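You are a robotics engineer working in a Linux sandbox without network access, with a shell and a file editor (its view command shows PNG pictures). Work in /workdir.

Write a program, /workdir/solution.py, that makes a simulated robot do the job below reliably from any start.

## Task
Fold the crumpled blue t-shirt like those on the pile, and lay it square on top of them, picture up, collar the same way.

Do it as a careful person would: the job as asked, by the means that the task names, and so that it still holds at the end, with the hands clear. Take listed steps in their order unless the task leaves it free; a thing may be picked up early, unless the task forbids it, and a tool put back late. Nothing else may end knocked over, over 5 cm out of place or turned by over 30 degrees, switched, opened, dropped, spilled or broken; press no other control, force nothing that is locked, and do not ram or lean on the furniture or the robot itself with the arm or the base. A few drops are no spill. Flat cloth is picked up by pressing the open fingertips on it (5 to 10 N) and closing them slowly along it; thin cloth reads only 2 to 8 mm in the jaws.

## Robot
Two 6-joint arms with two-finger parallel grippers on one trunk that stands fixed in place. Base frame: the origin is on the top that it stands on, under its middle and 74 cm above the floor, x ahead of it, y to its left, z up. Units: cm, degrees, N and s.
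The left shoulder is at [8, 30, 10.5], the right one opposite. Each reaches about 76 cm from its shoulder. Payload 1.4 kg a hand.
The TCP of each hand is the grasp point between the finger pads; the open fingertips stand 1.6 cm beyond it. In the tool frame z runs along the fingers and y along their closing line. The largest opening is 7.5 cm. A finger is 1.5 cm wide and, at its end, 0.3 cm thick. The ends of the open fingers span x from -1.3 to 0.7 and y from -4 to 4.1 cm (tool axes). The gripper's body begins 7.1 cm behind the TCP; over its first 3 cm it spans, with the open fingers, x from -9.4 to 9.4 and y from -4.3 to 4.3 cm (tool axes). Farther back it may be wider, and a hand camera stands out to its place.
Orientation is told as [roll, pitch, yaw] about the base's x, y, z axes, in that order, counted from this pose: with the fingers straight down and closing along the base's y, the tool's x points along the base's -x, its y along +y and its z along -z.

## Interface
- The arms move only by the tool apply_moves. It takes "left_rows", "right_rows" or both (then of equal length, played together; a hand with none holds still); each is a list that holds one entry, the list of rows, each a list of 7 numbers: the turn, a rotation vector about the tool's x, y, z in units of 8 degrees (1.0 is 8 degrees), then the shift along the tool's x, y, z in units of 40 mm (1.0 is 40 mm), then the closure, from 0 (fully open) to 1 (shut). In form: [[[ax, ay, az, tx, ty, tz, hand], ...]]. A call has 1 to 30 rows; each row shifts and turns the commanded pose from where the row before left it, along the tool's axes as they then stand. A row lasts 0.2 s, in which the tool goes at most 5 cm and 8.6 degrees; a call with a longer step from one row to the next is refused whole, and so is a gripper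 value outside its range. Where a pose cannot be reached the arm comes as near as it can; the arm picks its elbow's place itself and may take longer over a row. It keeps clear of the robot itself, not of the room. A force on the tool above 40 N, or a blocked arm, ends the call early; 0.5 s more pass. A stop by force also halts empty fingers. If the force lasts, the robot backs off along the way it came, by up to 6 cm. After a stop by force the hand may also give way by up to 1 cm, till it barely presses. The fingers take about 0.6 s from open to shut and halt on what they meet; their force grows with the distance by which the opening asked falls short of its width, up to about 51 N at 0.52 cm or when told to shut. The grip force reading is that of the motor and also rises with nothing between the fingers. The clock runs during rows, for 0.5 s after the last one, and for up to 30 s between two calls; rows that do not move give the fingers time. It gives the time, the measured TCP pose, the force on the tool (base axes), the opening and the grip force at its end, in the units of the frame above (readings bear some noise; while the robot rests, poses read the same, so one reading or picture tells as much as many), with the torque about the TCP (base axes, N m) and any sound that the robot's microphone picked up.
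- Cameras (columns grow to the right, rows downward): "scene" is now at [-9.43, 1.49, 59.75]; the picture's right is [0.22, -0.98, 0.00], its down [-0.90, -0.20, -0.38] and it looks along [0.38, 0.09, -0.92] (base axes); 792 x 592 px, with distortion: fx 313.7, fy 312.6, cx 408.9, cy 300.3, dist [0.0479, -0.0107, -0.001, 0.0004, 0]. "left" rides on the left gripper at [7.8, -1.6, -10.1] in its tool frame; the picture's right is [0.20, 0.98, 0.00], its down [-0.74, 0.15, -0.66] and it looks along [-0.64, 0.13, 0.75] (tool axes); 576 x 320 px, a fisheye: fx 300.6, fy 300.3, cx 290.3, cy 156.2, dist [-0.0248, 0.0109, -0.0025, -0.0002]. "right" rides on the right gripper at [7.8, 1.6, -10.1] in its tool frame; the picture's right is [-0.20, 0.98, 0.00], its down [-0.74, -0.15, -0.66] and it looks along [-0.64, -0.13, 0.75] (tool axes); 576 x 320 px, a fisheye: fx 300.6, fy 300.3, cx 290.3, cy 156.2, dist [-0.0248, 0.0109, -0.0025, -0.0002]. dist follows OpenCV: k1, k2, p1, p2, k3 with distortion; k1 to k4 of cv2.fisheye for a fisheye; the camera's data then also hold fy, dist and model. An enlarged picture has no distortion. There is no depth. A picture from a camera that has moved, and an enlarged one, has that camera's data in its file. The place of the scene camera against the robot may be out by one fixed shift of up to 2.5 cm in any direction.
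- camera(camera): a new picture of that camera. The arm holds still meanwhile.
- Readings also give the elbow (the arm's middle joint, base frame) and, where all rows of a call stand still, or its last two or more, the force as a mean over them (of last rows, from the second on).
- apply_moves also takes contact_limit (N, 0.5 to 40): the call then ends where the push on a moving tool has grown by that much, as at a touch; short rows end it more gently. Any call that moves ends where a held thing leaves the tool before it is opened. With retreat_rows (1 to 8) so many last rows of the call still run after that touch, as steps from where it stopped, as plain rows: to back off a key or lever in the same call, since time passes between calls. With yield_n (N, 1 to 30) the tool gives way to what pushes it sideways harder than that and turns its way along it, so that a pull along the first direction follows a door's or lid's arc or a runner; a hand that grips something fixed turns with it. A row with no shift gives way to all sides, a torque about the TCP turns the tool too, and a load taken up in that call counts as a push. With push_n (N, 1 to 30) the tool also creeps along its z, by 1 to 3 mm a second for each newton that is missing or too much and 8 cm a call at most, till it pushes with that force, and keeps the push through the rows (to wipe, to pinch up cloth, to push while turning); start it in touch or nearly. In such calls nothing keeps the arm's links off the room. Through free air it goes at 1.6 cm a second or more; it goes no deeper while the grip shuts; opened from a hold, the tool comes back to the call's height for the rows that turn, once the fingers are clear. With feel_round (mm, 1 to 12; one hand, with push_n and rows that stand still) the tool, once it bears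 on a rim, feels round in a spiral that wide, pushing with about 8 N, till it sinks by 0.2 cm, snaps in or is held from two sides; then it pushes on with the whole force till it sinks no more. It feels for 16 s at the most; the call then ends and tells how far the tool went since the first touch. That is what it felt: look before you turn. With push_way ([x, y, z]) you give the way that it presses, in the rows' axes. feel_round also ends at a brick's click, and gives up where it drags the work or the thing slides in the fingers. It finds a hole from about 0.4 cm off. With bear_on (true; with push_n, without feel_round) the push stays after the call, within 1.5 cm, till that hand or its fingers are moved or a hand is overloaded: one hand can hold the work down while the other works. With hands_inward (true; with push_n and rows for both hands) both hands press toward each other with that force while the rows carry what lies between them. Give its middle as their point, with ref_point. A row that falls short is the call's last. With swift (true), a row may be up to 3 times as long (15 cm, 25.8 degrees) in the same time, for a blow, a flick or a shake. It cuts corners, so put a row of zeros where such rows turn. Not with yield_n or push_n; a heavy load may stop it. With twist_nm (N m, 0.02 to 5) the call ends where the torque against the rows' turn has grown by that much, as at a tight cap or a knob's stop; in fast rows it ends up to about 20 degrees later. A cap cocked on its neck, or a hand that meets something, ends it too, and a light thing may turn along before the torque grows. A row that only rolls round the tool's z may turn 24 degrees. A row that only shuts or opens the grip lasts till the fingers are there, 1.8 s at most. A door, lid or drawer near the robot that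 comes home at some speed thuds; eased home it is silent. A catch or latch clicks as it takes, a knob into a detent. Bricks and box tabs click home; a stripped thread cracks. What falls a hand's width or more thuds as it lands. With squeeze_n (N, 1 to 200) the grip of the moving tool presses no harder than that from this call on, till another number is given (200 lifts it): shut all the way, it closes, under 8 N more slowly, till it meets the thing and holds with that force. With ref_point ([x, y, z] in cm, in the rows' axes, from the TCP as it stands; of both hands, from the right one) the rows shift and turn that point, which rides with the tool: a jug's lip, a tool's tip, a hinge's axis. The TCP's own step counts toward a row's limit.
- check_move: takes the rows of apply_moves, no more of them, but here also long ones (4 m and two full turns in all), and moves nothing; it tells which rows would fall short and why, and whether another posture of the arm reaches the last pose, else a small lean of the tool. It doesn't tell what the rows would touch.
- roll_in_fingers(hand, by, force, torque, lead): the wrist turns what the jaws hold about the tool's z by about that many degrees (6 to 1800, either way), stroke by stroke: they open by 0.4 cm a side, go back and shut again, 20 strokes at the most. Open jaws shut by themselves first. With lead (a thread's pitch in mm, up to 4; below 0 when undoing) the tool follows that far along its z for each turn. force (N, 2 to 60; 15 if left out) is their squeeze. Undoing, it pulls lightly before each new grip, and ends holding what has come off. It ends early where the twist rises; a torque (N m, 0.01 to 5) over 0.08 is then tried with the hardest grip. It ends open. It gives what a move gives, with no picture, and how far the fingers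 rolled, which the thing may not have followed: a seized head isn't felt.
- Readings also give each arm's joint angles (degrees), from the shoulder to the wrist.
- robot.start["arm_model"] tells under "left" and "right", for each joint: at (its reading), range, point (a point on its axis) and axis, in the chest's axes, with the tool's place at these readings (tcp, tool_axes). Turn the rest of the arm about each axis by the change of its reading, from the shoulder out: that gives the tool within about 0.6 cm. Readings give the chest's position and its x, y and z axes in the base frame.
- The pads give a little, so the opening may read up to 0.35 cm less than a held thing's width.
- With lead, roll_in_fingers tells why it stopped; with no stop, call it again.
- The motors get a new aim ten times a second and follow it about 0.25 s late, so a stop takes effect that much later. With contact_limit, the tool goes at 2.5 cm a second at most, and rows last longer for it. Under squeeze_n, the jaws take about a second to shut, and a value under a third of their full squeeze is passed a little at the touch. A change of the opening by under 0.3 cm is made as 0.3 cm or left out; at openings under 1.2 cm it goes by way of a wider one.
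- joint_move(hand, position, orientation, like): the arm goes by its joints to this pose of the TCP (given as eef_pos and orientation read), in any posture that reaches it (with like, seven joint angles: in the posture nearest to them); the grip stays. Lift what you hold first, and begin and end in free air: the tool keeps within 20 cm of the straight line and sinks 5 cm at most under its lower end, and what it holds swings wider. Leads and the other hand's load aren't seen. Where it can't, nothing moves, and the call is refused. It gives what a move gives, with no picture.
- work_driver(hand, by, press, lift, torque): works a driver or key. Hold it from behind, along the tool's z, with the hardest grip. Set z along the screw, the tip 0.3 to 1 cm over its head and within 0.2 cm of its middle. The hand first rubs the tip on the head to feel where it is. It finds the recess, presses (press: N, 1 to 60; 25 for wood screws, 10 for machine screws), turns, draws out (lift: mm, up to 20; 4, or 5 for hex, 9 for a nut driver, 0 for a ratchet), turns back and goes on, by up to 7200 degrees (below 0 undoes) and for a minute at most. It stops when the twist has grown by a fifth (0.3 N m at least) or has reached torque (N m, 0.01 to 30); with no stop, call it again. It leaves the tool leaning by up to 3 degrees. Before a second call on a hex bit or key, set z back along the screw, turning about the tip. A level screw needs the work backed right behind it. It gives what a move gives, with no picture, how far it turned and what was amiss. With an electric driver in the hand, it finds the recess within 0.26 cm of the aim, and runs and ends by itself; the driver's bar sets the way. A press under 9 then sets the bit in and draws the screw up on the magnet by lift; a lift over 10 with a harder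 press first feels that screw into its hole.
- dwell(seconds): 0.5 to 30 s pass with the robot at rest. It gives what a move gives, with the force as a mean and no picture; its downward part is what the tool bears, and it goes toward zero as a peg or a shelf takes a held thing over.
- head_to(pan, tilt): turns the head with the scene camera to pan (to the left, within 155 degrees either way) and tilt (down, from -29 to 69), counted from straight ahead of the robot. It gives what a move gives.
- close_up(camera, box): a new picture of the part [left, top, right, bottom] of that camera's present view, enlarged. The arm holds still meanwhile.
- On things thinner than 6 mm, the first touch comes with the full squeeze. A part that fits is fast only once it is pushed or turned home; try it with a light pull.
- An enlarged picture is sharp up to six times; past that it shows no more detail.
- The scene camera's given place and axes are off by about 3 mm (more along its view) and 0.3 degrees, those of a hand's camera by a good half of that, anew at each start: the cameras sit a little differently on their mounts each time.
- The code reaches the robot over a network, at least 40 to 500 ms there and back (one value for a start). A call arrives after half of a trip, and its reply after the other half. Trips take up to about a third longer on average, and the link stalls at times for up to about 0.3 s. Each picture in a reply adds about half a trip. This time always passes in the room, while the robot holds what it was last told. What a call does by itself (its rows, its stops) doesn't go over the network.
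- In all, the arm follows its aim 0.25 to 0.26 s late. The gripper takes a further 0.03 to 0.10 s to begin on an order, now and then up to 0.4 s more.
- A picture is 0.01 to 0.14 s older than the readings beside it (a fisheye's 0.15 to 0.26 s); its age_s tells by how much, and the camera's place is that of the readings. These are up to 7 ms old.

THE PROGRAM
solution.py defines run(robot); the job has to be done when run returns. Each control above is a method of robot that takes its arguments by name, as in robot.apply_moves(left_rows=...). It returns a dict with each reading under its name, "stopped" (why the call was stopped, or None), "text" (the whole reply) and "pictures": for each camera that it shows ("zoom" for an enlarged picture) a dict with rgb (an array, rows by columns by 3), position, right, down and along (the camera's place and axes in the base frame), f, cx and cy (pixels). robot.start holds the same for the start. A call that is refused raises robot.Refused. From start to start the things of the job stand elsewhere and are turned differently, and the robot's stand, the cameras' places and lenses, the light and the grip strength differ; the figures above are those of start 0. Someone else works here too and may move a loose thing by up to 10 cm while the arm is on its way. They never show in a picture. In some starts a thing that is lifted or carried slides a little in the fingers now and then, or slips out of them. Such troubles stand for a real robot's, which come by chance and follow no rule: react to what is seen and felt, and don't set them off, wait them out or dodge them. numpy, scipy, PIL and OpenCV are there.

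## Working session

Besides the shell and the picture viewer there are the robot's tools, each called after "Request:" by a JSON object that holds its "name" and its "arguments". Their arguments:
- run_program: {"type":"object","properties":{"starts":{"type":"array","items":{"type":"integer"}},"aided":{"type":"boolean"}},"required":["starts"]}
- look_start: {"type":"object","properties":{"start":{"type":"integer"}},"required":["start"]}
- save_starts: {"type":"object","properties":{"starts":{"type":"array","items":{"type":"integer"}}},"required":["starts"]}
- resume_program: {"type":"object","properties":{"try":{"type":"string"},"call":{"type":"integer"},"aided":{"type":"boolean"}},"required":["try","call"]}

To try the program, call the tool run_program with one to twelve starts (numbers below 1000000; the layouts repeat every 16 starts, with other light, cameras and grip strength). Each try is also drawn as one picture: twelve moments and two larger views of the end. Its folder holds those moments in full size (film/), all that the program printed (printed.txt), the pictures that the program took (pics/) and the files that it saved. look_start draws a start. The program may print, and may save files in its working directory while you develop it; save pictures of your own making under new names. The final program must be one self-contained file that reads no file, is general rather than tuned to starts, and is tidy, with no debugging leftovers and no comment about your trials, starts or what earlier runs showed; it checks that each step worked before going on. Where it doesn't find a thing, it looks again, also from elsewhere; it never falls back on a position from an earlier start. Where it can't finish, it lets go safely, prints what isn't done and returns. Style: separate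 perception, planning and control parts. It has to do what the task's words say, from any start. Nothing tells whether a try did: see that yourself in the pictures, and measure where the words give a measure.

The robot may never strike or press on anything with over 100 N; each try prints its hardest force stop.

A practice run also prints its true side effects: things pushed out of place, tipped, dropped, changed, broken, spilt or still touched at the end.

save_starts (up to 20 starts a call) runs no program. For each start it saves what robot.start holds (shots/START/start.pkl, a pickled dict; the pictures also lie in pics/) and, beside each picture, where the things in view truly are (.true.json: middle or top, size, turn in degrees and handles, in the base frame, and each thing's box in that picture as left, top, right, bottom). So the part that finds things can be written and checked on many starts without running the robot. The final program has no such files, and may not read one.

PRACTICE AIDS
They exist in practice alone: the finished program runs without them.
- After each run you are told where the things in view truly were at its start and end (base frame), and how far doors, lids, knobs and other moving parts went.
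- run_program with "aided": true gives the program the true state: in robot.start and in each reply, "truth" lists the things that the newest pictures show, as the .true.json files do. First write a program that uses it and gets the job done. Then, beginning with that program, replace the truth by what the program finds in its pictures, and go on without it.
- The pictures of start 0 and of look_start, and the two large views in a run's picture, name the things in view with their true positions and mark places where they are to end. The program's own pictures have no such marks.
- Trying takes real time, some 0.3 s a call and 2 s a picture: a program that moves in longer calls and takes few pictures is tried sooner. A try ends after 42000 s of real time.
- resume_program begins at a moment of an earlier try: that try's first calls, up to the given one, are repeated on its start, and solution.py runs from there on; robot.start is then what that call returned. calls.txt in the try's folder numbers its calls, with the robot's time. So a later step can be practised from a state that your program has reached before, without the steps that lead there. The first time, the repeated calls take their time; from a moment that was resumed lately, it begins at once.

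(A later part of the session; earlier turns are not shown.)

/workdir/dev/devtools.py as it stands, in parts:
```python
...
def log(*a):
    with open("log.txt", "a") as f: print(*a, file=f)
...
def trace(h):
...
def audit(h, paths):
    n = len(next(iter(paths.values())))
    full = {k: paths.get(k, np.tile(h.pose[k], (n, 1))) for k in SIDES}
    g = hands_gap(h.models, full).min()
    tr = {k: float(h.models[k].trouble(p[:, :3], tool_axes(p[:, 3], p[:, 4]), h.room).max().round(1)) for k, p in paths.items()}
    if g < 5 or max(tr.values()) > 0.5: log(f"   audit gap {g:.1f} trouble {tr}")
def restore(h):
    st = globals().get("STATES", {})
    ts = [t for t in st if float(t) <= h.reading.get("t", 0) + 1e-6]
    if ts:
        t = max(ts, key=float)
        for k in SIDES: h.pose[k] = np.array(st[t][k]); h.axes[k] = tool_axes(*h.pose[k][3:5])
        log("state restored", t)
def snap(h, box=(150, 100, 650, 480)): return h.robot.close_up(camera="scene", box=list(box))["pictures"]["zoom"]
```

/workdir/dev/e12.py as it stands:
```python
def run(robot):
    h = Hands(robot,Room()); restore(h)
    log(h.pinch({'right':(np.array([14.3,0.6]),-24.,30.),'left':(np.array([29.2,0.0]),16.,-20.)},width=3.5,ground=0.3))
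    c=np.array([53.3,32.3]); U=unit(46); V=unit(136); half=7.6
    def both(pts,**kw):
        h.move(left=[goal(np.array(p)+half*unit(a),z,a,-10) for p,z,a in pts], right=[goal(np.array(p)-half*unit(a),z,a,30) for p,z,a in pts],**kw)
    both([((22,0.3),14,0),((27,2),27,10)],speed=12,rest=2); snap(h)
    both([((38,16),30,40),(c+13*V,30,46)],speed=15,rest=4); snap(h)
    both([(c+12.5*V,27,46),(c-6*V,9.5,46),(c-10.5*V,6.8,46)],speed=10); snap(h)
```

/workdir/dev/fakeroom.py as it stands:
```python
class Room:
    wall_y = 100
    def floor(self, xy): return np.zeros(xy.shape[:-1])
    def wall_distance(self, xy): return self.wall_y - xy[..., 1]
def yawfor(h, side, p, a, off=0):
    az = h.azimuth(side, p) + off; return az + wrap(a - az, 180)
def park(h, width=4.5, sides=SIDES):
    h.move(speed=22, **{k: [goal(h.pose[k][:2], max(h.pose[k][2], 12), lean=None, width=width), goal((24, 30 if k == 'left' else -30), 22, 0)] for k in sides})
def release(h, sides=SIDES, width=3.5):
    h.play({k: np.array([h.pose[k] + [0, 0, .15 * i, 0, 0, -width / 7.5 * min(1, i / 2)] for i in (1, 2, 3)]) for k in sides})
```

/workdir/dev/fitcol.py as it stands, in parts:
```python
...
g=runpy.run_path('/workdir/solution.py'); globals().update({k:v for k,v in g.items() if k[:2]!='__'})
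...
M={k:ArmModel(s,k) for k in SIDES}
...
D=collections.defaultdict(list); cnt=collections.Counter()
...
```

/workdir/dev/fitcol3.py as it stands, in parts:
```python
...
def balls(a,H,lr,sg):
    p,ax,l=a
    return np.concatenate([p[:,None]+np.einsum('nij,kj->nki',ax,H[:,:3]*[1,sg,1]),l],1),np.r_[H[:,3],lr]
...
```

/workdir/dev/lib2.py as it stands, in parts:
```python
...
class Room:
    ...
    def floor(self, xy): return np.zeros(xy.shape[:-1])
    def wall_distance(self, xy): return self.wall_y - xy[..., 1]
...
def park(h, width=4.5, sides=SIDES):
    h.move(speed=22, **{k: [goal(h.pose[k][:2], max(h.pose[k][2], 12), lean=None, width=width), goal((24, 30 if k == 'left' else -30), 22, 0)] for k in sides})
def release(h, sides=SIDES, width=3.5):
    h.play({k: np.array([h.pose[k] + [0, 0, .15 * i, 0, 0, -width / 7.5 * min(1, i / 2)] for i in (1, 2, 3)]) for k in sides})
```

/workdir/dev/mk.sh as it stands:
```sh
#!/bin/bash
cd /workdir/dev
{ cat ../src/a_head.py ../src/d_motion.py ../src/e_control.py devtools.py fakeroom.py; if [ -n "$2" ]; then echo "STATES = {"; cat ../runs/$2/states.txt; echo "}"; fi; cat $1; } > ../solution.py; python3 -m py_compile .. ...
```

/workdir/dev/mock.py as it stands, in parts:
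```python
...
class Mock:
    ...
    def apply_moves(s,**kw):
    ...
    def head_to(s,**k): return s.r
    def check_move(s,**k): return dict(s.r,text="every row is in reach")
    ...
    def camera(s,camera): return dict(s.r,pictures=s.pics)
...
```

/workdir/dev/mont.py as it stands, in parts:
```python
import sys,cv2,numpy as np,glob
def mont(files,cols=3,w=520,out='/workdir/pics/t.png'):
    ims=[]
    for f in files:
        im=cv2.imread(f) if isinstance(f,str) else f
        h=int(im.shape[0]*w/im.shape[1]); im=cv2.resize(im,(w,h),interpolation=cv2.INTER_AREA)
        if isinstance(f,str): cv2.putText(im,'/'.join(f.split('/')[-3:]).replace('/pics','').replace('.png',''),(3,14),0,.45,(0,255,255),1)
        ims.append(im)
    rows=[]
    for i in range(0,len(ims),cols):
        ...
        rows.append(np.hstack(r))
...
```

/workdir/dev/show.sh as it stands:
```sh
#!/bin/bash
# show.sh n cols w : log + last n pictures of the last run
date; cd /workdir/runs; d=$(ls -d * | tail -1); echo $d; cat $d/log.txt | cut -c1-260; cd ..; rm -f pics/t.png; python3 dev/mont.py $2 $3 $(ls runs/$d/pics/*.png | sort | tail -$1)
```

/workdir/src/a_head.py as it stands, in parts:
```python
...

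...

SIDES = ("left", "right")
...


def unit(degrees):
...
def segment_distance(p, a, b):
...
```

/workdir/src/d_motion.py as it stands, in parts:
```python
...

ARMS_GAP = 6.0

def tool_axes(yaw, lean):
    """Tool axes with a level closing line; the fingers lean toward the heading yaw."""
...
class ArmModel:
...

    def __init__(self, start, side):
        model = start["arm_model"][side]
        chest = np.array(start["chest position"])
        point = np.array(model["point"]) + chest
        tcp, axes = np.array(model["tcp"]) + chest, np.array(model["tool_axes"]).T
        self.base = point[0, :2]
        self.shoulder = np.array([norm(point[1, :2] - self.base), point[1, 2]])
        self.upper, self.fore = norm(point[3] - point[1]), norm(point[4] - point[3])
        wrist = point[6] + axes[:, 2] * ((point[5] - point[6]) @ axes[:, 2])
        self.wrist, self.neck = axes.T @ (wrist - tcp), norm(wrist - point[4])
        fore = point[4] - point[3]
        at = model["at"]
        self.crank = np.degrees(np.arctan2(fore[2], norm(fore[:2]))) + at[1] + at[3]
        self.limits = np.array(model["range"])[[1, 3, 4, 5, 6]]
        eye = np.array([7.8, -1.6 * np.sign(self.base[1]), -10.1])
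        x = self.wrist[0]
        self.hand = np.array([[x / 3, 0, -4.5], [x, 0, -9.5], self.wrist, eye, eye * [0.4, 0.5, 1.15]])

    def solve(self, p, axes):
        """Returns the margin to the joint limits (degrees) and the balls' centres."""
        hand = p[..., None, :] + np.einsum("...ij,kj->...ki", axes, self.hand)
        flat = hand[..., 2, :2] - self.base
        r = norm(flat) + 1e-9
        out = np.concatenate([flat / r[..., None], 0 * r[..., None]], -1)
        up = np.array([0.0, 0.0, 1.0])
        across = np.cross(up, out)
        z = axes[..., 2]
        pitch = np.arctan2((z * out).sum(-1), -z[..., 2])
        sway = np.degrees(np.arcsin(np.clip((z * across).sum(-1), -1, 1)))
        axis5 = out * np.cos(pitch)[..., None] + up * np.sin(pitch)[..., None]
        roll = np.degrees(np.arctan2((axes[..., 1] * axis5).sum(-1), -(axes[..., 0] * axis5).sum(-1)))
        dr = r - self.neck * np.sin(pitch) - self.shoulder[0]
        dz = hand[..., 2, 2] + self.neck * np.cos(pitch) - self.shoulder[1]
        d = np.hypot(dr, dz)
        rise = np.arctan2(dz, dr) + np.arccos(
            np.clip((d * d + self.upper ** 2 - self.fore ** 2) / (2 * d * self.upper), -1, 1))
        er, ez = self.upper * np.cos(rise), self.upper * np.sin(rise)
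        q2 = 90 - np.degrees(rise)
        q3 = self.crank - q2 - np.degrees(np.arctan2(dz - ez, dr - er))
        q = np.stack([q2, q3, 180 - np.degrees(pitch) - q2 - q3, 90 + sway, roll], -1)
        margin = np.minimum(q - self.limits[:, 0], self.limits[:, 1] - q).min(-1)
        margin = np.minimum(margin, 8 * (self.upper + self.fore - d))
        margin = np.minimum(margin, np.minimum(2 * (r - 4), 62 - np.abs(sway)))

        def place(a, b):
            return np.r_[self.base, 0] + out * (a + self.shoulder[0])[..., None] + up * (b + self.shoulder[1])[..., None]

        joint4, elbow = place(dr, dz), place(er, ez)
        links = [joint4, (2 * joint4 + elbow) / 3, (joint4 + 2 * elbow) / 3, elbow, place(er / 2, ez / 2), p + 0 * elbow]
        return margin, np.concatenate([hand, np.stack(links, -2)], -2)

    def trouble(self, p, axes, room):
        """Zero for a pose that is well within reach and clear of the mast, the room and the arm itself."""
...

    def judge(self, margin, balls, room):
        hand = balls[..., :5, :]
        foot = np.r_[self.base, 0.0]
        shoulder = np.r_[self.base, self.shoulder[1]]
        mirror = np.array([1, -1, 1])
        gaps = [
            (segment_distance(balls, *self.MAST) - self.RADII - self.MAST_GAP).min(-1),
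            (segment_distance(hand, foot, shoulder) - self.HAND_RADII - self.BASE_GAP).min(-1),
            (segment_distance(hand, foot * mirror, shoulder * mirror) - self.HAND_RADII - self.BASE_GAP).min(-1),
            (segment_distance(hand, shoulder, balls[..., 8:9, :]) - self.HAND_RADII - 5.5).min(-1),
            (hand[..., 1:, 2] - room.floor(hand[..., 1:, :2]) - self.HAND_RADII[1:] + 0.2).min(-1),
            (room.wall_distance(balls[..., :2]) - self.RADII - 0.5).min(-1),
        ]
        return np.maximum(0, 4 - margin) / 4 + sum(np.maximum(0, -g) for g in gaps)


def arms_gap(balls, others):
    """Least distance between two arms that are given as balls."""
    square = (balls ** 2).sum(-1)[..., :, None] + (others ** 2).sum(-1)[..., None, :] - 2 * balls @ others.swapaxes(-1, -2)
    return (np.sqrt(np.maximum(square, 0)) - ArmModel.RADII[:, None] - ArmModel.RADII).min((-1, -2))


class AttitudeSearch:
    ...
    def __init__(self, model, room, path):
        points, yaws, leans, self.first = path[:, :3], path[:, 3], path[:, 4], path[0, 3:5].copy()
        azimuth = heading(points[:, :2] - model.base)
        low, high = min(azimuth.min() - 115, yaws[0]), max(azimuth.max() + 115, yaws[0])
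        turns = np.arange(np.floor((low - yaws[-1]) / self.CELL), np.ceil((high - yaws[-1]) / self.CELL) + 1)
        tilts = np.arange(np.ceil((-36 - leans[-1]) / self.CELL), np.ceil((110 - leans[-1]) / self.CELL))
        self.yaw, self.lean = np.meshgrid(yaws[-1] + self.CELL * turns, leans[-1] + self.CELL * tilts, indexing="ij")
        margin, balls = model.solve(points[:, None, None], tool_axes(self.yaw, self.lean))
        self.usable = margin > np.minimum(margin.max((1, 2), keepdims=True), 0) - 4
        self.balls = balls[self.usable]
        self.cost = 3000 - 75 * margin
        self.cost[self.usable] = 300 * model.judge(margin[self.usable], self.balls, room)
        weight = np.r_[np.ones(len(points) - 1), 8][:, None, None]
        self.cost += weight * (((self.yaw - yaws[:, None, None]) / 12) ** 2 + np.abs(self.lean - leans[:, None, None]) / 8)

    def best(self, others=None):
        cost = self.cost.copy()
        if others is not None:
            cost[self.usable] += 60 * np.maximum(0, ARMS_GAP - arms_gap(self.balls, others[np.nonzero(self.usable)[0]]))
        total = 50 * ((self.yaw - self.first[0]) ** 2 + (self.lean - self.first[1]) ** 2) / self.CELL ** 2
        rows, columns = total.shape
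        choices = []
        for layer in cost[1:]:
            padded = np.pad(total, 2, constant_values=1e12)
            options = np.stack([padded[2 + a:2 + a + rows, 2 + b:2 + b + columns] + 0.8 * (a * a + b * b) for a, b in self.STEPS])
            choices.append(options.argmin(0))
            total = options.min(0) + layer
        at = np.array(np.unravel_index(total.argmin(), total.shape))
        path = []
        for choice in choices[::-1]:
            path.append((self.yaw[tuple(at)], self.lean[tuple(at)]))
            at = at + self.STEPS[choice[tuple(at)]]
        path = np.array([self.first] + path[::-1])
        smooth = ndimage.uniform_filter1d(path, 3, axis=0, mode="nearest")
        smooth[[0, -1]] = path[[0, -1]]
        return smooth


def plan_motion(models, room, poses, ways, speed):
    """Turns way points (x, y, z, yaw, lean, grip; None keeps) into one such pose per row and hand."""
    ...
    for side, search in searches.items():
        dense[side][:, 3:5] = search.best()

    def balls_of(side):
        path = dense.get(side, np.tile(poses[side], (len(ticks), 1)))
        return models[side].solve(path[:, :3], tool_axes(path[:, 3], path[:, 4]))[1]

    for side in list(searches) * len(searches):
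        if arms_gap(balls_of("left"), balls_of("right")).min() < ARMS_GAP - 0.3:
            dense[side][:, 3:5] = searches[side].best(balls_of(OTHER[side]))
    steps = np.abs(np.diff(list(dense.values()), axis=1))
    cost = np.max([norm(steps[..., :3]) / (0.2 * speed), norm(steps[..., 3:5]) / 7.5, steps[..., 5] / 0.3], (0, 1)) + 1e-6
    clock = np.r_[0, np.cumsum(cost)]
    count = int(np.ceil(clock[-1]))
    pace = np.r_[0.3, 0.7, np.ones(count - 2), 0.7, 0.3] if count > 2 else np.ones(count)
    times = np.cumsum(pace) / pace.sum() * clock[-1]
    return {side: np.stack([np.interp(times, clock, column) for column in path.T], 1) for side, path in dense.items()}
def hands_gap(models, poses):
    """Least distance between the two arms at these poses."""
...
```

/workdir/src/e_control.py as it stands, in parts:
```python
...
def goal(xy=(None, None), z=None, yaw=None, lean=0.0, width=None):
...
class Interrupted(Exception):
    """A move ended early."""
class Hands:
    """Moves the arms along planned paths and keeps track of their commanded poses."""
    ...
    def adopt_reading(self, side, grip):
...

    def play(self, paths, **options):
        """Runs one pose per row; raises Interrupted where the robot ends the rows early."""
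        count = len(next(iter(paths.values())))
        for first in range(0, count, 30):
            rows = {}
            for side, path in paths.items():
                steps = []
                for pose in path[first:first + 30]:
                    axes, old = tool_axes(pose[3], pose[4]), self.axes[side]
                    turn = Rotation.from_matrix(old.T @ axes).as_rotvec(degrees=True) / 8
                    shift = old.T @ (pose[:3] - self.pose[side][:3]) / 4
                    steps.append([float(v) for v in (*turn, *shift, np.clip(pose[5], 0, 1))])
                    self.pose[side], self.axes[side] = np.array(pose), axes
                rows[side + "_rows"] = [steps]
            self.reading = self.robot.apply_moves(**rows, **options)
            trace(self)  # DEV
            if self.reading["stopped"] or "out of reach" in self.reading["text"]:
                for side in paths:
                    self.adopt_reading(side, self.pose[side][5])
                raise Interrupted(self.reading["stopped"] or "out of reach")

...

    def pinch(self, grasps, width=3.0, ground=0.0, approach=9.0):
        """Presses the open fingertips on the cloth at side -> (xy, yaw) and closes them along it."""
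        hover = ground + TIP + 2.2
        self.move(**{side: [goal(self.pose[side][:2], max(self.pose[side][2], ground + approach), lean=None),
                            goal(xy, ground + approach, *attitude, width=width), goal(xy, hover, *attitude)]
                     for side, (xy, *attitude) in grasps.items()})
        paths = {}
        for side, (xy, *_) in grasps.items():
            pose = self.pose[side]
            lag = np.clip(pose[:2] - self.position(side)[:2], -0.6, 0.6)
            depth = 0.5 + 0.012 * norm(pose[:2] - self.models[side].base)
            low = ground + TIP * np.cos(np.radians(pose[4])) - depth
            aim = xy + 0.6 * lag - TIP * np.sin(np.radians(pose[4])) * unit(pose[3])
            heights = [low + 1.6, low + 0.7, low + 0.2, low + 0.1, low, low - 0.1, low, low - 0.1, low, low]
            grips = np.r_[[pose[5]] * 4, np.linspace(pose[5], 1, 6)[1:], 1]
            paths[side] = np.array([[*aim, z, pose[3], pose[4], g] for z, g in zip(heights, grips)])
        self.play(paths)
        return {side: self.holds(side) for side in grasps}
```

```bash
cd /workdir; python3 - <<'E'
s=open('src/d_motion.py').read()
i=s.index("    MAST = "); j=s.index("    def __init__(self, start, side):")
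s=s[:i]+'''    HAND = np.array([[0.3, 4.3, 1.6, 0.6], [0.3, -4.3, 1.6, 0.6], [-0.6, 6.5, -6.5, 1.1], [-0.6, -6.5, -6.5, 1.1],
                     [-8.7, 5.2, -6.2, 1.4], [-8.7, -5.2, -6.2, 1.4], [-4.2, 7.8, -11.7, 1.0], [-4.2, -7.8, -11.7, 1.0],
                     [-4.4, 0.0, -9.0, 3.8], [-5.0, 0.0, -18.5, 5.6], [8.5, 2.2, -11.5, 1.7], [3.8, 0.7, -13.0, 1.2]])
    RADII = np.r_[HAND[:, 3], 4.3, 3.5, 4.0, 5.0, 6.0]
    ELBOW = 15
    MAST = (([-0.4, 0.0, 0.0], [-1.6, 0.0, 3.2], 6.0), ([1.6, 0.0, 7.0], [-19.0, 0.0, 56.5], 1.8))

'''+s[j:]
i=s.index("        eye = np.array"); j=s.index("    def solve")
s=s[:i]+'''        self.hand = np.vstack([self.HAND[:, :3] * [1, -np.sign(self.base[1]), 1], self.wrist])

'''+s[j:]
s=s.replace("hand[..., 2, :2] - self.base","hand[..., -1, :2] - self.base").replace("dz = hand[..., 2, 2]","dz = hand[..., -1, 2]")
s=s.replace(", place(er / 2, ez / 2), p + 0 * elbow]",", place(er / 2, ez / 2)]").replace("np.concatenate([hand, np.stack(links, -2)], -2)","np.concatenate([hand[..., :-1, :], np.stack(links, -2)], -2)")
i=s.index("    def judge"); j=s.index("def arms_gap")
s=s[:i]+'''    def judge(self, margin, balls, room):
        hand, radii = balls[..., :len(self.HAND), :], self.HAND[:, 3]
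        foot, up = np.r_[self.base, 0.0], np.array([0.0, 0.0, 1.0])
        gaps = [segment_distance(balls, np.array(a), np.array(b)) - r - self.RADII for a, b, r in self.MAST]
        gaps += [segment_distance(hand, f, f + 8 * up) - 4.2 - radii for f in (foot, foot * [1, -1, 1])]
        gaps += [segment_distance(hand, foot + self.shoulder[1] * up, balls[..., self.ELBOW, None, :]) - 6.0 - radii,
                 hand[..., 2:, 2] - room.floor(hand[..., 2:, :2]) - radii[2:] + 0.7,
                 room.wall_distance(balls[..., :2]) - self.RADII]
        return np.maximum(0, 4 - margin) / 4 + sum(np.maximum(0, self.clearance - g.min(-1)) for g in gaps)


'''+s[j:]
s=s.replace("        self.base = point[0, :2]\n","        self.base, self.clearance = point[0, :2], CLEARANCE\n")
s=s.replace("ARMS_GAP = 6.0","CLEARANCE = 1.4")
s=s.replace("60 * np.maximum(0, ARMS_GAP - arms_gap(self.balls, others[np.nonzero(self.usable)[0]]))","150 * np.maximum(0, self.gap - arms_gap(self.balls, others[np.nonzero(self.usable)[0]]))")
s=s.replace("        self.balls = balls[self.usable]\n","        self.balls, self.gap = balls[self.usable], model.clearance + 1.2\n")
s=s.replace("< ARMS_GAP - 0.3:","< searches[side].gap - 0.3:")
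open('src/d_motion.py','w').write(s)
s=open('dev/devtools.py').read()
s=s.replace("if g < 5 or","if g < 1.8 or")
open('dev/devtools.py','w').write(s)
s=open('src/e_control.py').read()
i=s.index("    def play"); j=s.index("    def pinch")
s=s[:i]+'''    def rows(self, side, path):
        """The rows that lead from the commanded pose through these poses."""
        position, old, rows = self.pose[side][:3], self.axes[side], []
        for pose in path:
            axes = tool_axes(pose[3], pose[4])
            turn = Rotation.from_matrix(old.T @ axes).as_rotvec(degrees=True) / 8
            rows.append([float(v) for v in (*turn, *(old.T @ (pose[:3] - position) / 4), np.clip(pose[5], 0, 1))])
            position, old = pose[:3], axes
        return [rows]

    def play(self, paths, **options):
        """Runs one pose per row; raises Interrupted where the robot ends the rows early."""
        count = len(next(iter(paths.values())))
        for first in range(0, count, 30):
            part = {side: path[first:first + 30] for side, path in paths.items()}
            self.reading = self.robot.apply_moves(**{s + "_rows": self.rows(s, p) for s, p in part.items()}, **options)
            for side, path in part.items():
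                self.pose[side], self.axes[side] = np.array(path[-1]), tool_axes(*path[-1, 3:5])
            trace(self)  # DEV
            if self.reading["stopped"] or "out of reach" in self.reading["text"]:
                for side in paths:
                    self.adopt_reading(side, self.pose[side][5])
                raise Interrupted(self.reading["stopped"] or "out of reach")

    def reachable(self, paths):
        count = len(next(iter(paths.values())))
        picks = np.linspace(0, count - 1, min(count, 30)).round().astype(int)
        reply = self.robot.check_move(**{side + "_rows": self.rows(side, path[picks]) for side, path in paths.items()})
        if "fall short" in reply["text"]: log("   CHECK", reply["text"])  # DEV
        return "fall short" not in reply["text"]

    def move(self, speed=20.0, rest=0, **ways):
        """Plans a move through the way points, with more clearance where the robot would refuse it, and runs it."""
        for extra in (0.0, 1.5, 3.0):
            for model in self.models.values():
                model.clearance = CLEARANCE + extra
            paths = plan_motion(self.models, self.room, self.pose, ways, speed)
            for model in self.models.values():
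                model.clearance = CLEARANCE
            audit(self, paths)  # DEV
            if self.reachable(paths):
                break
        self.play({side: np.vstack([path] + [path[-1:]] * rest) for side, path in paths.items()})

'''+s[j:]
open('src/e_control.py','w').write(s)
E
bash dev/mk.sh e12.py 016_start8;  cat > /tmp/a.py <<'E'
import sys; sys.path.insert(0,'/workdir/dev')
from fitcol import *
for kind in ('mast','base','other'):
    R=np.array([x[0] for x in D[kind]]); L=np.array([x[1] for x in D[kind]])
    t=M['right'].trouble(R[:,:3],tool_axes(R[:,3],R[:,4]),Room())
    print(kind,(t>0).mean() if kind!='other' else np.percentile(hands_gap(M,{'left':L,'right':R}),[0,10,50,90,95,100]))
def opts(k,p,ys):
    o=[]
    for y in ys:
        for l in range(-40,50,10):
            if all(M[k].trouble(np.array([*p,z]),tool_axes(y,l),Room())<0.1 for z in (1.5,5)): o.append([*p,1.5,y,l])
    return np.array(o)
for near,far in (('right','left'),('left','right')):
  for dev in (0,20,40,90):
    ys=[b+d for b in (-184,-4,176) for d in (-dev,0,dev)]
    A=opts(near,(14.5,.5),ys); B=opts(far,(29.5,0),ys)
    if len(A)==0 or len(B)==0: print(near,dev,len(A),len(B)); continue
    G=hands_gap(M,{near:A[:,None]+0*B[None],far:B[None]+0*A[:,None]})
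    sc=np.minimum(G,3)-0.02*(abs(A[:,None,4])+abs(B[None,:,4]))
    i,j=np.unravel_index(sc.argmax(),G.shape); print(near,dev,G[i,j].round(1),A[i],B[j])
E
cd /tmp; python3 /tmp/a.py
```

```text
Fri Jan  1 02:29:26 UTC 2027
mast 0.9692982456140351
base 0.9172932330827067
other [-4.4 -2.9 -0.8  0.7  1.4  4.4]
right 0 1.4 [14.5  0.5  1.5 -4.  10. ] [ 29.5   0.    1.5  -4.  -10. ]
right 20 4.6 [ 14.5   0.5   1.5 -24.   10. ] [ 29.5   0.    1.5  16.  -20. ]
right 40 2.9 [  14.5    0.5    1.5 -184.     0. ] [ 29.5   0.    1.5 -44.    0. ]
right 90 3.3 [  14.5    0.5    1.5 -274.     0. ] [ 29.5   0.    1.5  -4.  -10. ]
left 0 -0.0 [14.5  0.5  1.5 -4.   0. ] [ 29.5   0.    1.5  -4.  -10. ]
left 20 3.1 [ 14.5   0.5   1.5 -24.    0. ] [ 29.5   0.    1.5 -24.  -20. ]
left 40 3.0 [14.5  0.5  1.5 36.   0. ] [ 29.5   0.    1.5 -44.    0. ]
left 90 3.2 [ 14.5   0.5   1.5 -94.    0. ] [29.5  0.   1.5 -4.   0. ]
```

```bash
cd /workdir; sed -i "s/-24.,30.),'left':(np.array(\[29.2,0.0\]),16.,-20.)/-19.,10.),'left':(np.array([29.2,0.0]),8.,-18.)/" dev/e12.py; bash dev/mk.sh e12.py 016_start8; time python3 dev/mock.py 8 123.2 | grep -v TEXT
```

```text
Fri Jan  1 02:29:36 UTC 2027
state restored 122.8
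[run>pinch>move] t=127.6 w=0 | l [29.2  0.   4.1] e[0. 0. 0.] y8 l-18 F-0.3 w3.5 | r [14.3  0.6  4.1] e[ 0. -0.  0.] y-19 l10 F-0.6 w3.5 
[run>pinch] t=130.4 w=0 | l [29.7  0.1  0.9] e[0. 0. 0.] y8 l-18 F-0.3 w0.3 | r [14.   0.7  1. ] e[ 0. -0.  0.] y-19 l10 F-0.6 w0.3 
{'right': np.True_, 'left': np.True_}
[run>both>move] t=135.8 w=1 | l [34.5  3.3 27. ] e[ 0. -0. -0.] y-32 l32 F-0.3 w0.3 | r [19.5  0.7 27. ] e[-0. -0.  0.] y16 l42 F-0.6 w0.3 
[run>both>move] t=142.2 w=1 | l [49.2 46.8 30. ] e[ 0. -0. -0.] y10 l86 F-0.3 w0.3 | r [38.7 35.9 30. ] e[-0. -0.  0.] y52 l102 F-0.6 w0.3 
[run>both>move] t=148.2 w=1 | l [66.1 30.5  6.8] e[ 0. -0.  0.] y40 l44 F-0.3 w0.3 | r [55.6 19.5  6.8] e[-0. -0.  0.] y46 l60 F-0.6 w0.3 
real	0m1.498s
user	0m1.456s
sys	0m0.175s
```

Request:
{"name": "resume_program", "arguments": {"try": "016_start8", "call": 43, "aided": true}}

```text
start 8: the program ran to its end; ended at 153 s after 12 calls; force stops 0; side effects: shirt is still touched; picture: runs/019_start8/film.png
truly, at the start (base frame, cm): blue t-shirt middle [32.6, 6.7, 2.4], its own corners (two of the hem, then the upper outer ends) [[31.2, 4.1, 0.1], [33.6, 4.9, 0.1], [34.2, 11.9, 0.1], [37.5, 0.1, 0.7]], the middle of its top edge [28.2, 10.8, 1.0], 23% lying open; folded blue t-shirt middle [53.3, 32.3, 3.1], turned 46.0 degrees; folded blue t-shirt middle [54.0, 32.8, 1.0], turned 44.0 degrees
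truly, at the end (base frame, cm): blue t-shirt middle [54.7, 33.9, 5.9], its own corners (two of the hem, then the upper outer ends) [[42.8, 28.7, 5.8], [53.3, 44.5, 5.1], [52.6, 40.3, 5.9], [42.8, 33.7, 4.3]], the middle of its top edge [51.3, 45.2, 6.7], 31% lying open; folded blue t-shirt middle [53.3, 32.3, 3.1], turned 46.0 degrees; folded blue t-shirt middle [54.0, 32.8, 1.0], turned 44.0 degrees
```

```bash
cd /workdir; bash dev/show.sh 3 3 600; tail -1 runs/019*/calls.txt
```

```text
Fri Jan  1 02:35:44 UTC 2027
019_start8
state restored 122.8
[run>pinch>move] t=128.5 w=10 | l [29.4  0.8  3.8] e[ 0.2  0.8 -0.3] y8 l-18 F0.8 w3.54 | r [13.5 -0.1  3.9] e[-0.8 -0.7 -0.2] y-19 l10 F0.9 w3.54 
      H[[14.8,-21.2,0.2],[27.0,-18.0,0.1]] S[[28.4,14.8,0.1],[26.6,9.7,0.8]] N[23.2,21.2,0.2] open 0.5 top 3.6
[_run_code>run>pinch] t=131.4 w=59 | l [29.2  1.   2.3] e[-0.3  1.3  1.4] y8 l-18 F9.7 w0.65 | r [13.8  1.2  2.1] e[-0.6  0.2  1.1] y-19 l10 F9.6 w0.19 
      H[[14.0,-19.3,0.2],[27.0,-17.8,0.1]] S[[28.7,14.0,0.1],[26.7,8.8,0.8]] N[24.1,20.3,0.2] open 0.48 top 2.8
{'right': np.True_, 'left': np.True_}
[run>both>move] t=137.9 w=154 | l [33.9  3.3 26.1] e[-0.6  0.  -0.9] y-32 l32 F-2.6 w0.3 | r [19.1  0.6 26.3] e[-0.4 -0.1 -0.7] y16 l42 F-0.9 w0.19 
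      H[[17.5,-5.2,5.3],[33.8,0.3,4.7]] S[[31.7,0.2,6.2],[22.5,-0.7,6.0]] N[33.4,5.8,5.1] open 0.15 top 26.3
[run>both>move] t=145.4 w=227 | l [49.2 45.5 29.7] e[-0.  -1.3 -0.3] y10 l86 F1.2 w0.3 | r [38.6 35.4 28. ] e[-0.1 -0.5 -2. ] y52 l102 F-0.7 w0.19 
      H[[42.0,33.1,7.2],[54.7,46.5,10.8]] S[[52.2,45.0,12.1],[42.9,37.5,8.3]] N[49.2,51.4,11.6] open 0.15 top 31.3
[run>both>move] t=152.5 w=295 | l [65.2 31.3  7.9] e[-1.   0.8  1.1] y40 l44 F1.2 w0.3 | r [54.3 20.3  7. ] e[-1.3  0.7  0.2] y46 l60 F0.1 w0.19 
      H[[42.8,28.7,5.8],[53.3,44.5,5.2]] S[[52.6,40.3,5.9],[42.8,33.7,4.3]] N[51.3,45.2,6.7] open 0.31 top 8.8
55 152.9 s close_up
```

View /workdir/pics/t.png

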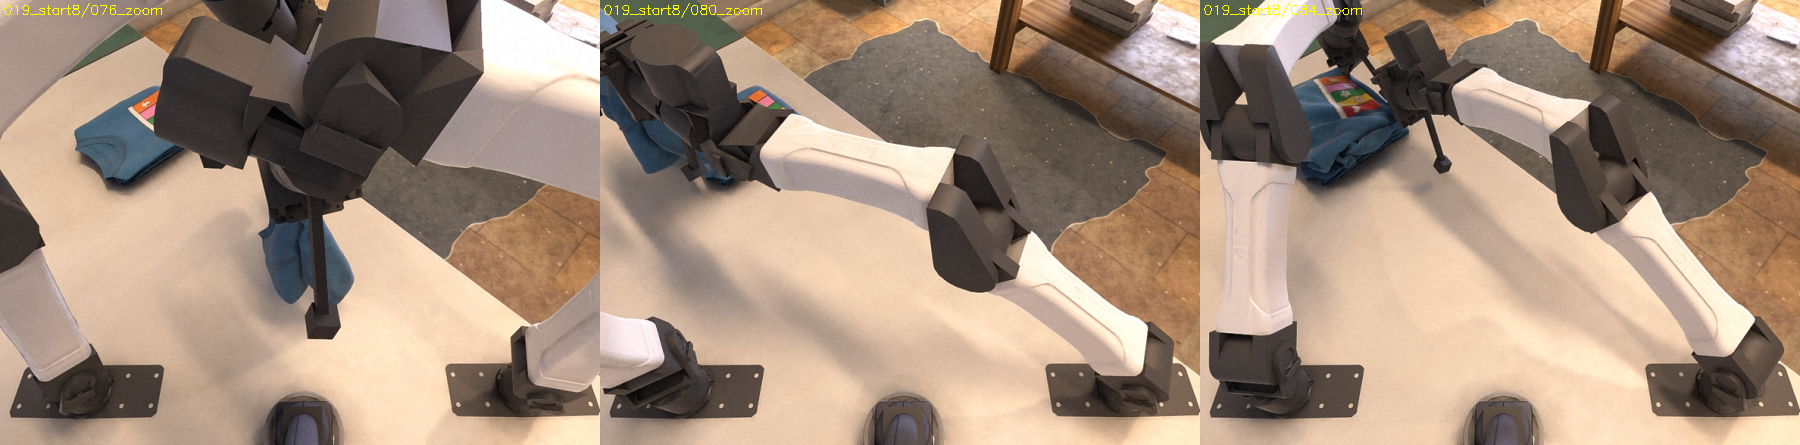

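```bash
cd /workdir; cat > dev/e13.py <<'E'
def run(robot):
    h = Hands(robot,Room()); restore(h)
    release(h,width=2.5)
    h.move(**{k:[goal(h.pose[k][:2]+2*unit(-44),14,lean=None)] for k in SIDES})
    h.move(left=[goal((30,42),25,30)],right=[goal((24,-30),22,0)])
    robot.head_to(pan=25,tilt=45); snap(h,(300,170,540,350)); 
E
bash dev/mk.sh e13.py 019_start8; python3 dev/mock.py 8 153 | grep -v TEXT
```

```text
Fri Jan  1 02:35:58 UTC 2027
state restored 152.5
[run>release] t=154.4 w=0 | l [66.1 30.5  7.2] e[0. 0. 0.] y40 l44 F-0.3 w2.5 | r [55.6 19.5  7.2] e[0. 0. 0.] y46 l60 F-0.6 w2.5 
   audit gap 1.4 trouble {'left': 0.0, 'right': 0.0}
[run>move] t=157.0 w=0 | l [67.6 29.1 14. ] e[0. 0. 0.] y4 l50 F-0.3 w2.5 | r [57.  18.1 14. ] e[0. 0. 0.] y70 l72 F-0.6 w2.5 
[run>move] t=161.4 w=0 | l [30. 42. 25.] e[0. 0. 0.] y30 l24 F-0.3 w2.5 | r [ 24. -30.  22.] e[0. 0. 0.] y0 l24 F-0.6 w2.5 
```

Request:
{"name": "resume_program", "arguments": {"try": "019_start8", "call": 55, "aided": true}}

```text
start 8: the program ran to its end; ended at 165 s after 7 calls; force stops 0; side effects: none; picture: runs/020_start8/film.png
truly, at the start (base frame, cm): blue t-shirt middle [32.6, 6.7, 2.4], its own corners (two of the hem, then the upper outer ends) [[31.2, 4.1, 0.1], [33.6, 4.9, 0.1], [34.2, 11.9, 0.1], [37.5, 0.1, 0.7]], the middle of its top edge [28.2, 10.8, 1.0], 23% lying open; folded blue t-shirt middle [53.3, 32.3, 3.1], turned 46.0 degrees; folded blue t-shirt middle [54.0, 32.8, 1.0], turned 44.0 degrees
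truly, at the end (base frame, cm): blue t-shirt middle [54.5, 33.9, 5.8], its own corners (two of the hem, then the upper outer ends) [[42.7, 28.6, 5.6], [53.0, 44.5, 4.9], [52.4, 40.4, 5.8], [42.8, 33.7, 4.2]], the middle of its top edge [51.2, 45.4, 6.3], 32% lying open; folded blue t-shirt middle [53.3, 32.2, 3.1], turned 46.0 degrees; folded blue t-shirt middle [54.0, 32.8, 1.0], turned 44.0 degrees
```

```bash
cd /workdir; ls runs/020*/film runs/020*/pics; python3 dev/mont.py 2 750 $(ls runs/020*/pics/*zoom.png | tail -1) runs/020*/film.png
```

```text
runs/020_start8/film:
00_123s.png
01_131s.png
02_131s.png
03_139s.png
04_139s.png
05_146s.png
06_146s.png
07_155s.png
08_155s.png
09_164s.png
10_164s.png
11_165s.png

runs/020_start8/pics:
085_zoom.json
085_zoom.png
094_zoom.json
094_zoom.png
```

View /workdir/pics/t.png

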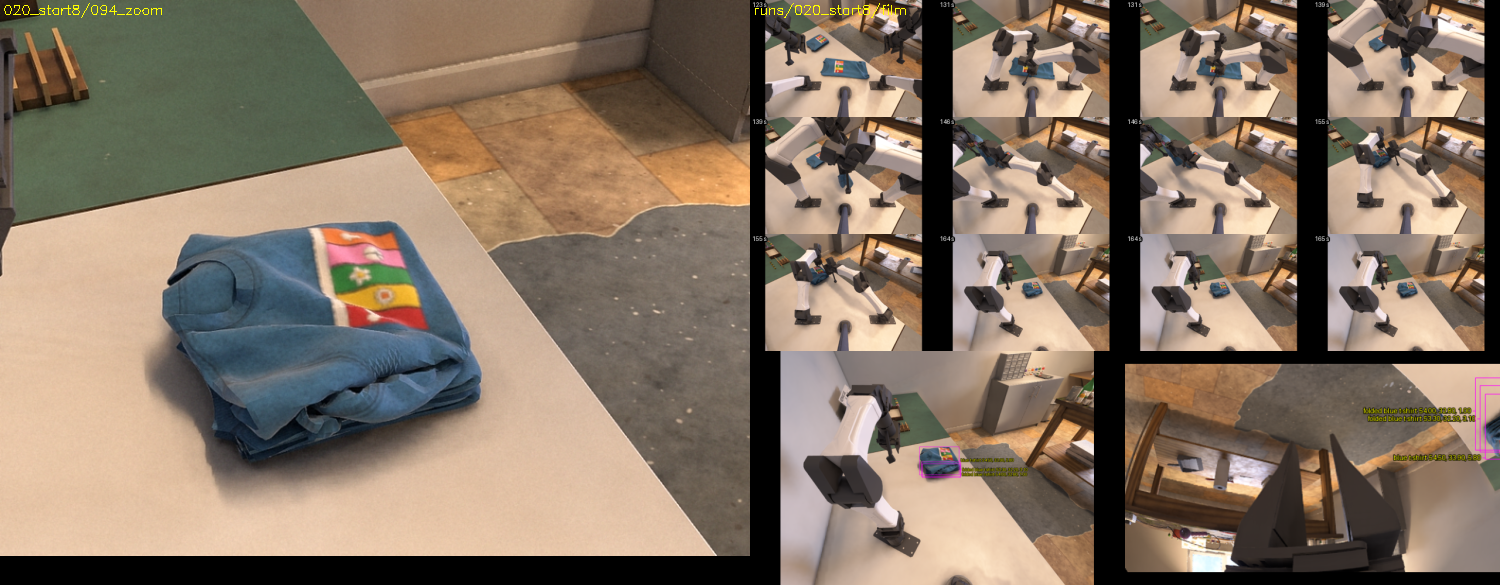

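```bash
cd /workdir; cat > dev/e14.py <<'E'
def run(robot):
    h = Hands(robot,Room()); restore(h)
    if robot.start['t'] < 123:
        g={'right':(np.array([16.0,0.4]),-24.,14.),'left':(np.array([28.2,0.0]),16.,-22.)}; half=6.3; w=4.0
    else:
        g={'right':(np.array([13.6,0.4]),86.,0.),'left':(np.array([29.6,0.0]),-94.,0.)}; half=7.6; w=4.5
    log(h.pinch(g,width=w,ground=0.1))
    def both(pts,**kw):
        h.move(left=[goal(np.array(p)+half*unit(a),z,g['left'][1]+a,g['left'][2]) for p,z,a in pts], right=[goal(np.array(p)-half*unit(a),z,g['right'][1]+a,g['right'][2]) for p,z,a in pts],**kw)
    both([((23,0.3),14,0),((30,6),25,20)],speed=12,rest=2); robot.camera(camera='left'); robot.camera(camera='right')
    c=np.array([30,10]); V=unit(110)
    both([(c+8*V,24,20)],speed=12,rest=2)
    both([(c+7*V,22,20),(c-10*V,5,20),(c-15*V,2.8,20)],speed=10)
    release(h,width=2.5); park(h); snap(h)
E
bash dev/mk.sh e14.py 016_start8; python3 dev/mock.py 8 122.8 | grep -v TEXT;  python3 dev/mock.py 8 123.2 | grep -v TEXT
```

```text
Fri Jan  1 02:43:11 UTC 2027
state restored 122.8
[run>pinch>move] t=127.4 w=0 | l [28.2  0.   3.9] e[0. 0. 0.] y16 l-22 F-0.3 w4.0 | r [16.   0.4  3.9] e[ 0. -0.  0.] y-24 l14 F-0.6 w4.0 
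[run>pinch] t=130.2 w=0 | l [28.8  0.2  0.6] e[0. 0. 0.] y16 l-22 F-0.3 w0.3 | r [15.6  0.6  0.8] e[ 0. -0.  0.] y-24 l14 F-0.6 w0.3 
{'right': np.True_, 'left': np.True_}
   audit gap 2.9 trouble {'left': 0.6, 'right': 0.0}
[run>both>move] t=134.4 w=1 | l [35.9  8.2 25. ] e[ 0. -0. -0.] y84 l-34 F-0.3 w0.3 | r [24.1  3.8 25. ] e[ 0. -0. -0.] y2 l50 F-0.6 w0.3 
   audit gap 4.7 trouble {'left': 1.3, 'right': 0.0}
[run>both>move] t=137.2 w=1 | l [33.2 19.7 24. ] e[ 0. -0. -0.] y96 l-34 F-0.3 w0.3 | r [21.3 15.4 24. ] e[ 0. -0. -0.] y14 l56 F-0.6 w0.3 
   audit gap 2.8 trouble {'left': 1.1, 'right': 0.0}
[run>both>move] t=141.8 w=1 | l [41.1 -1.9  2.8] e[ 0. -0. -0.] y42 l-16 F-0.3 w0.3 | r [29.2 -6.3  2.8] e[ 0. -0. -0.] y-4 l14 F-0.6 w0.3 
[run>release] t=143.2 w=1 | l [41.1 -1.9  3.2] e[ 0. -0. -0.] y42 l-16 F-0.3 w2.5 | r [29.2 -6.3  3.2] e[ 0. -0. -0.] y-4 l14 F-0.6 w2.5 
[run>park>move] t=147.8 w=1 | l [24. 30. 22.] e[ 0. -0. -0.] y0 l24 F-0.3 w4.5 | r [ 24. -30.  22.] e[ 0. -0.  0.] y0 l24 F-0.6 w4.5 
state restored 122.8
[run>pinch>move] t=128.6 w=0 | l [29.6  0.   3.9] e[0. 0. 0.] y-82 l6 F-0.3 w4.5 | r [13.6  0.4  3.9] e[ 0. -0.  0.] y74 l48 F-0.6 w4.5 
[run>pinch] t=131.4 w=0 | l [29.6  0.2  0.7] e[0. 0. 0.] y-82 l6 F-0.3 w0.3 | r [13.3 -0.7  0.3] e[ 0. -0.  0.] y74 l48 F-0.6 w0.3 
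{'right': np.True_, 'left': np.True_}
   audit gap 1.4 trouble {'left': 0.0, 'right': 0.7}
[run>both>move] t=137.0 w=1 | l [37.1  8.6 25. ] e[0. 0. 0.] y-74 l54 F-0.3 w0.3 | r [22.9  3.4 25. ] e[ 0.  0. -0.] y106 l36 F-0.6 w0.3 
[run>both>move] t=139.6 w=1 | l [34.4 20.1 24. ] e[0. 0. 0.] y-74 l48 F-0.3 w0.3 | r [20.1 14.9 24. ] e[ 0.  0. -0.] y106 l42 F-0.6 w0.3 
[run>both>move] t=144.6 w=1 | l [42.3 -1.5  2.8] e[0. 0. 0.] y-74 l24 F-0.3 w0.3 | r [28.  -6.7  2.8] e[ 0.  0. -0.] y82 l54 F-0.6 w0.3 
[run>release] t=146.0 w=1 | l [42.3 -1.5  3.2] e[0. 0. 0.] y-74 l24 F-0.3 w2.5 | r [28.  -6.7  3.2] e[ 0.  0. -0.] y82 l54 F-0.6 w2.5 
[run>park>move] t=150.4 w=1 | l [24. 30. 22.] e[ 0. -0.  0.] y0 l24 F-0.3 w4.5 | r [ 24. -30.  22.] e[ 0.  0. -0.] y0 l24 F-0.6 w4.5 
```

Request:
{"name": "resume_program", "arguments": {"try": "016_start8", "call": 42, "aided": true}}

```text
start 8: the program crashed; ended at 141 s after 9 calls; force stops 0; side effects: shirt is still touched; picture: runs/021_start8/film.png
truly, at the start (base frame, cm): blue t-shirt middle [32.6, 6.7, 2.4], its own corners (two of the hem, then the upper outer ends) [[31.2, 4.1, 0.1], [33.6, 4.9, 0.1], [34.2, 11.9, 0.1], [37.5, 0.1, 0.7]], the middle of its top edge [28.2, 10.8, 1.0], 23% lying open; folded blue t-shirt middle [53.3, 32.3, 3.1], turned 46.0 degrees; folded blue t-shirt middle [54.0, 32.8, 1.0], turned 44.0 degrees
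truly, at the end (base frame, cm): blue t-shirt middle [29.2, 16.0, 11.7], its own corners (two of the hem, then the upper outer ends) [[22.8, 7.5, 1.6], [35.2, 14.9, 2.1], [32.6, 13.5, 3.9], [28.1, 13.6, 2.8]], the middle of its top edge [31.5, 18.9, 1.9], 14% lying open; folded blue t-shirt middle [53.3, 32.3, 3.1], turned 46.0 degrees; folded blue t-shirt middle [54.0, 32.8, 1.0], turned 44.0 degrees
Traceback (most recent call last):
  File "solution.py", line 397, in run
    both([(c+8*V,24,20)],speed=12,rest=2)
    ~~~~^^^^^^^^^^^^^^^^^^^^^^^^^^^^^^^^^
  File "solution.py", line 394, in both
    h.move(left=[goal(np.array(p)+half*unit(a),z,g['left'][1]+a,g['left'][2]) for p,z,a in pts], right=[goal(np.array(p)-half*unit(a),z,g['right'][1]+a,g['right'][2]) for p,z,a in pts],**kw)
    ~~~~~~^^^^^^^^^^^^^^^^^^^^^^^^^^^^^^^^^^^^^^^^^^^^^^^^^^^^^^^^^^^^^^^^^^^^^^^^^^^^^^^^^^^^^^^^^^^^^^^^^^^^^^^^^^^^^^^^^^^^^^^^^^^^^^^^^^^^^^^^^^^^^^^^^^^^^^^^^^^^^^^^^^^^^^^^^^^^^^^^^^^^
  File "solution.py", line 307, in move
    self.play({side: np.vstack([path] + [path[-1:]] * rest) for side, path in paths.items()})
    ~~~~~~~~~^^^^^^^^^^^^^^^^^^^^^^^^^^^^^^^^^^^^^^^^^^^^^^^^^^^^^^^^^^^^^^^^^^^^^^^^^^^^^^^^
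  File "solution.py", line 287, in play
    raise Interrupted(self.reading["stopped"] or "out of reach")
<run_path>.Interrupted: out of reach
```

Request:
{"name": "resume_program", "arguments": {"try": "016_start8", "call": 43, "aided": true}}

```text
start 8: the program ran to its end; ended at 157 s after 15 calls; force stops 0; side effects: none; picture: runs/022_start8/film.png
truly, at the start (base frame, cm): blue t-shirt middle [32.6, 6.7, 2.4], its own corners (two of the hem, then the upper outer ends) [[31.2, 4.1, 0.1], [33.6, 4.9, 0.1], [34.2, 11.9, 0.1], [37.5, 0.1, 0.7]], the middle of its top edge [28.2, 10.8, 1.0], 23% lying open; folded blue t-shirt middle [53.3, 32.3, 3.1], turned 46.0 degrees; folded blue t-shirt middle [54.0, 32.8, 1.0], turned 44.0 degrees
truly, at the end (base frame, cm): blue t-shirt middle [32.2, 4.2, 1.3], its own corners (two of the hem, then the upper outer ends) [[18.5, 4.4, 0.2], [39.0, 13.0, 0.5], [32.4, 13.5, 0.1], [21.8, 9.1, 0.1]], the middle of its top edge [30.1, 16.8, 0.2], 38% lying open; folded blue t-shirt middle [53.3, 32.3, 3.1], turned 46.0 degrees; folded blue t-shirt middle [54.0, 32.8, 1.0], turned 44.0 degrees
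```

```bash
cd /workdir; for d in runs/021* runs/022*; do echo $d; cut -c1-220 $d/log.txt; ls -l --time-style=full-iso $d/film.png; done; python3 dev/mont.py 3 560 $(for d in runs/021* runs/022*; do ls $d/pics/*.png | tail -3; done)
```

```text
runs/021_start8
state restored 122.8
[run>pinch>move] t=128.7 w=125 | l [28.2  0.8  3.5] e[-0.   0.8 -0.4] y16 l-22 F0.5 w3.86 | r [15.3 -0.   3.8] e[-0.7 -0.4 -0.1] y-24 l14 F0.6 w4.13 
      H[[14.8,-21.2,0.2],[27.0,-18.0,0.1]] S[[28.4,14.8,0.1],[26.6,9.7,0.8]] N[23.2,21.2,0.2] open 0.5 top 3.5
[_run_code>run>pinch] t=131.6 w=155 | l [28.1  0.6  2.4] e[-0.6  0.7  1.8] y16 l-22 F8.8 w0.49 | r [15.6  1.   2.1] e[-0.5  0.2  1.4] y-24 l14 F12.6 w0.38 
      H[[13.7,-18.9,0.2],[27.0,-17.9,0.1]] S[[28.9,13.5,0.1],[27.1,8.1,0.8]] N[24.8,19.8,0.2] open 0.47 top 2.9
{'right': np.True_, 'left': np.True_}
   audit gap 2.9 trouble {'left': 0.6, 'right': 0.0}
[run>both>move] t=136.4 w=207 | l [35.2  8.2 23.9] e[-0.7 -0.  -1.1] y84 l-34 F-1.4 w0.46 | r [23.8  3.6 23.9] e[-0.3 -0.3 -1.1] y2 l50 F0.0 w0.19 
      H[[23.6,-3.1,2.0],[37.1,3.7,2.6]] S[[34.3,2.7,4.3],[31.5,2.5,4.0]] N[33.5,8.1,2.3] open 0.15 top 24.2
   audit gap 4.7 trouble {'left': 1.3, 'right': 0.0}
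[run>both>move] t=140.4 w=251 | l [32.8 19.  23.5] e[-0.3 -0.7 -0.5] y96 l-34 F1.0 w0.46 | r [21.4 14.9 23.2] e[ 0.1 -0.4 -0.8] y14 l56 F-4.7 w0.19 
      H[[23.1,7.6,1.6],[35.3,14.5,2.2]] S[[32.7,13.2,3.9],[28.3,13.4,2.8]] N[31.8,18.6,1.9] open 0.14 top 23.6
   TEXT ['left hand out of reach, approached as far as the arm can: row 8 (row 8: joint 4 at its end (1 is at the shoulder); short by 0.7 cm and 0.0 degrees)']
-rw-r--r-- 1 agent agent 1059180 1970-01-01 00:00:00.000000000 +0000 runs/021_start8/film.png
runs/022_start8
state restored 122.8
[run>pinch>move] t=129.6 w=9 | l [29.5  0.8  2.7] e[-0.1  0.8 -1.2] y-82 l6 F0.1 w4.46 | r [12.6 -0.6  3.2] e[-1.  -1.  -0.7] y74 l48 F-1.3 w4.43 
      H[[14.8,-21.2,0.2],[27.0,-18.0,0.1]] S[[28.4,14.8,0.1],[26.6,9.7,0.8]] N[23.2,21.2,0.2] open 0.5 top 3.5
[_run_code>run>pinch] t=133.0 w=53 | l [28.8  0.6  2.1] e[-0.9  0.8  1.4] y-82 l6 F10.9 w0.3 | r [13.9  1.2  2.4] e[0.3 1.5 2.1] y74 l48 F5.7 w0.35 
      H[[13.7,-18.9,0.2],[27.0,-17.9,0.2]] S[[28.5,14.6,0.1],[26.9,9.4,0.8]] N[23.8,21.0,0.2] open 0.48 top 3.5
{'right': np.True_, 'left': np.True_}
   audit gap 1.1 trouble {'left': 0.0, 'right': 0.3}
[run>both>move] t=139.6 w=132 | l [36.2  8.5 23.4] e[-0.9 -0.1 -1.6] y-74 l54 F-2.5 w0.3 | r [23.3  3.4 24.2] e[ 0.5 -0.  -0.8] y106 l36 F-0.7 w0.32 
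      H[[19.7,-1.9,6.0],[38.4,7.6,5.2]] S[[34.2,5.1,3.1],[23.0,2.2,5.9]] N[28.9,9.4,2.5] open 0.19 top 24.9
[run>both>move] t=143.8 w=173 | l [33.2 19.8 23.5] e[-1.2 -0.3 -0.5] y-74 l48 F-3.4 w0.3 | r [20.6 14.7 23.2] e[ 0.4 -0.2 -0.8] y106 l42 F-0.3 w0.32 
      H[[17.6,10.0,4.3],[35.8,19.2,4.9]] S[[31.3,17.9,2.9],[20.3,14.2,4.9]] N[27.2,21.7,2.1] open 0.2 top 24.7
[run>both>move] t=149.7 w=233 | l [41.3 -0.3  2.8] e[-0.9  1.2 -0. ] y-74 l24 F1.9 w0.3 | r [28.3 -6.5  3. ] e[0.3 0.2 0.2] y82 l54 F0.2 w0.32 
      H[[18.5,4.4,0.3],[39.1,13.0,0.5]] S[[32.4,13.5,0.1],[21.8,9.1,0.1]] N[30.1,16.8,0.2] open 0.37 top 4.1
[_run_code>run>release] t=151.2 w=251 | l [41.9 -0.6  2.7] e[-0.4  0.9 -0.5] y-74 l24 F0.9 w2.46 | r [27.6 -7.   2.7] e[-0.4 -0.3 -0.6] y82 l54 F-0.1 w2.51 
      H[[18.5,4.4,0.2],[39.1,13.0,0.5]] S[[32.4,13.5,0.1],[21.8,9.1,0.1]] N[30.1,16.8,0.2] open 0.38 top 4.1
[run>park>move] t=156.4 w=278 | l [23.8 30.  22.3] e[-0.2 -0.   0.3] y0 l24 F1.2 w4.35 | r [ 23.8 -30.   22. ] e[-0.2 -0.   0. ] y0 l24 F0.4 w4.37 
      H[[18.5,4.4,0.2],[39.0,13.0,0.5]] S[[32.4,13.5,0.1],[21.8,9.1,0.1]] N[30.1,16.8,0.2] open 0.38 top 4.2
-rw-r--r-- 1 agent agent 1139847 1970-01-01 00:00:00.000000000 +0000 runs/022_start8/film.png
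```

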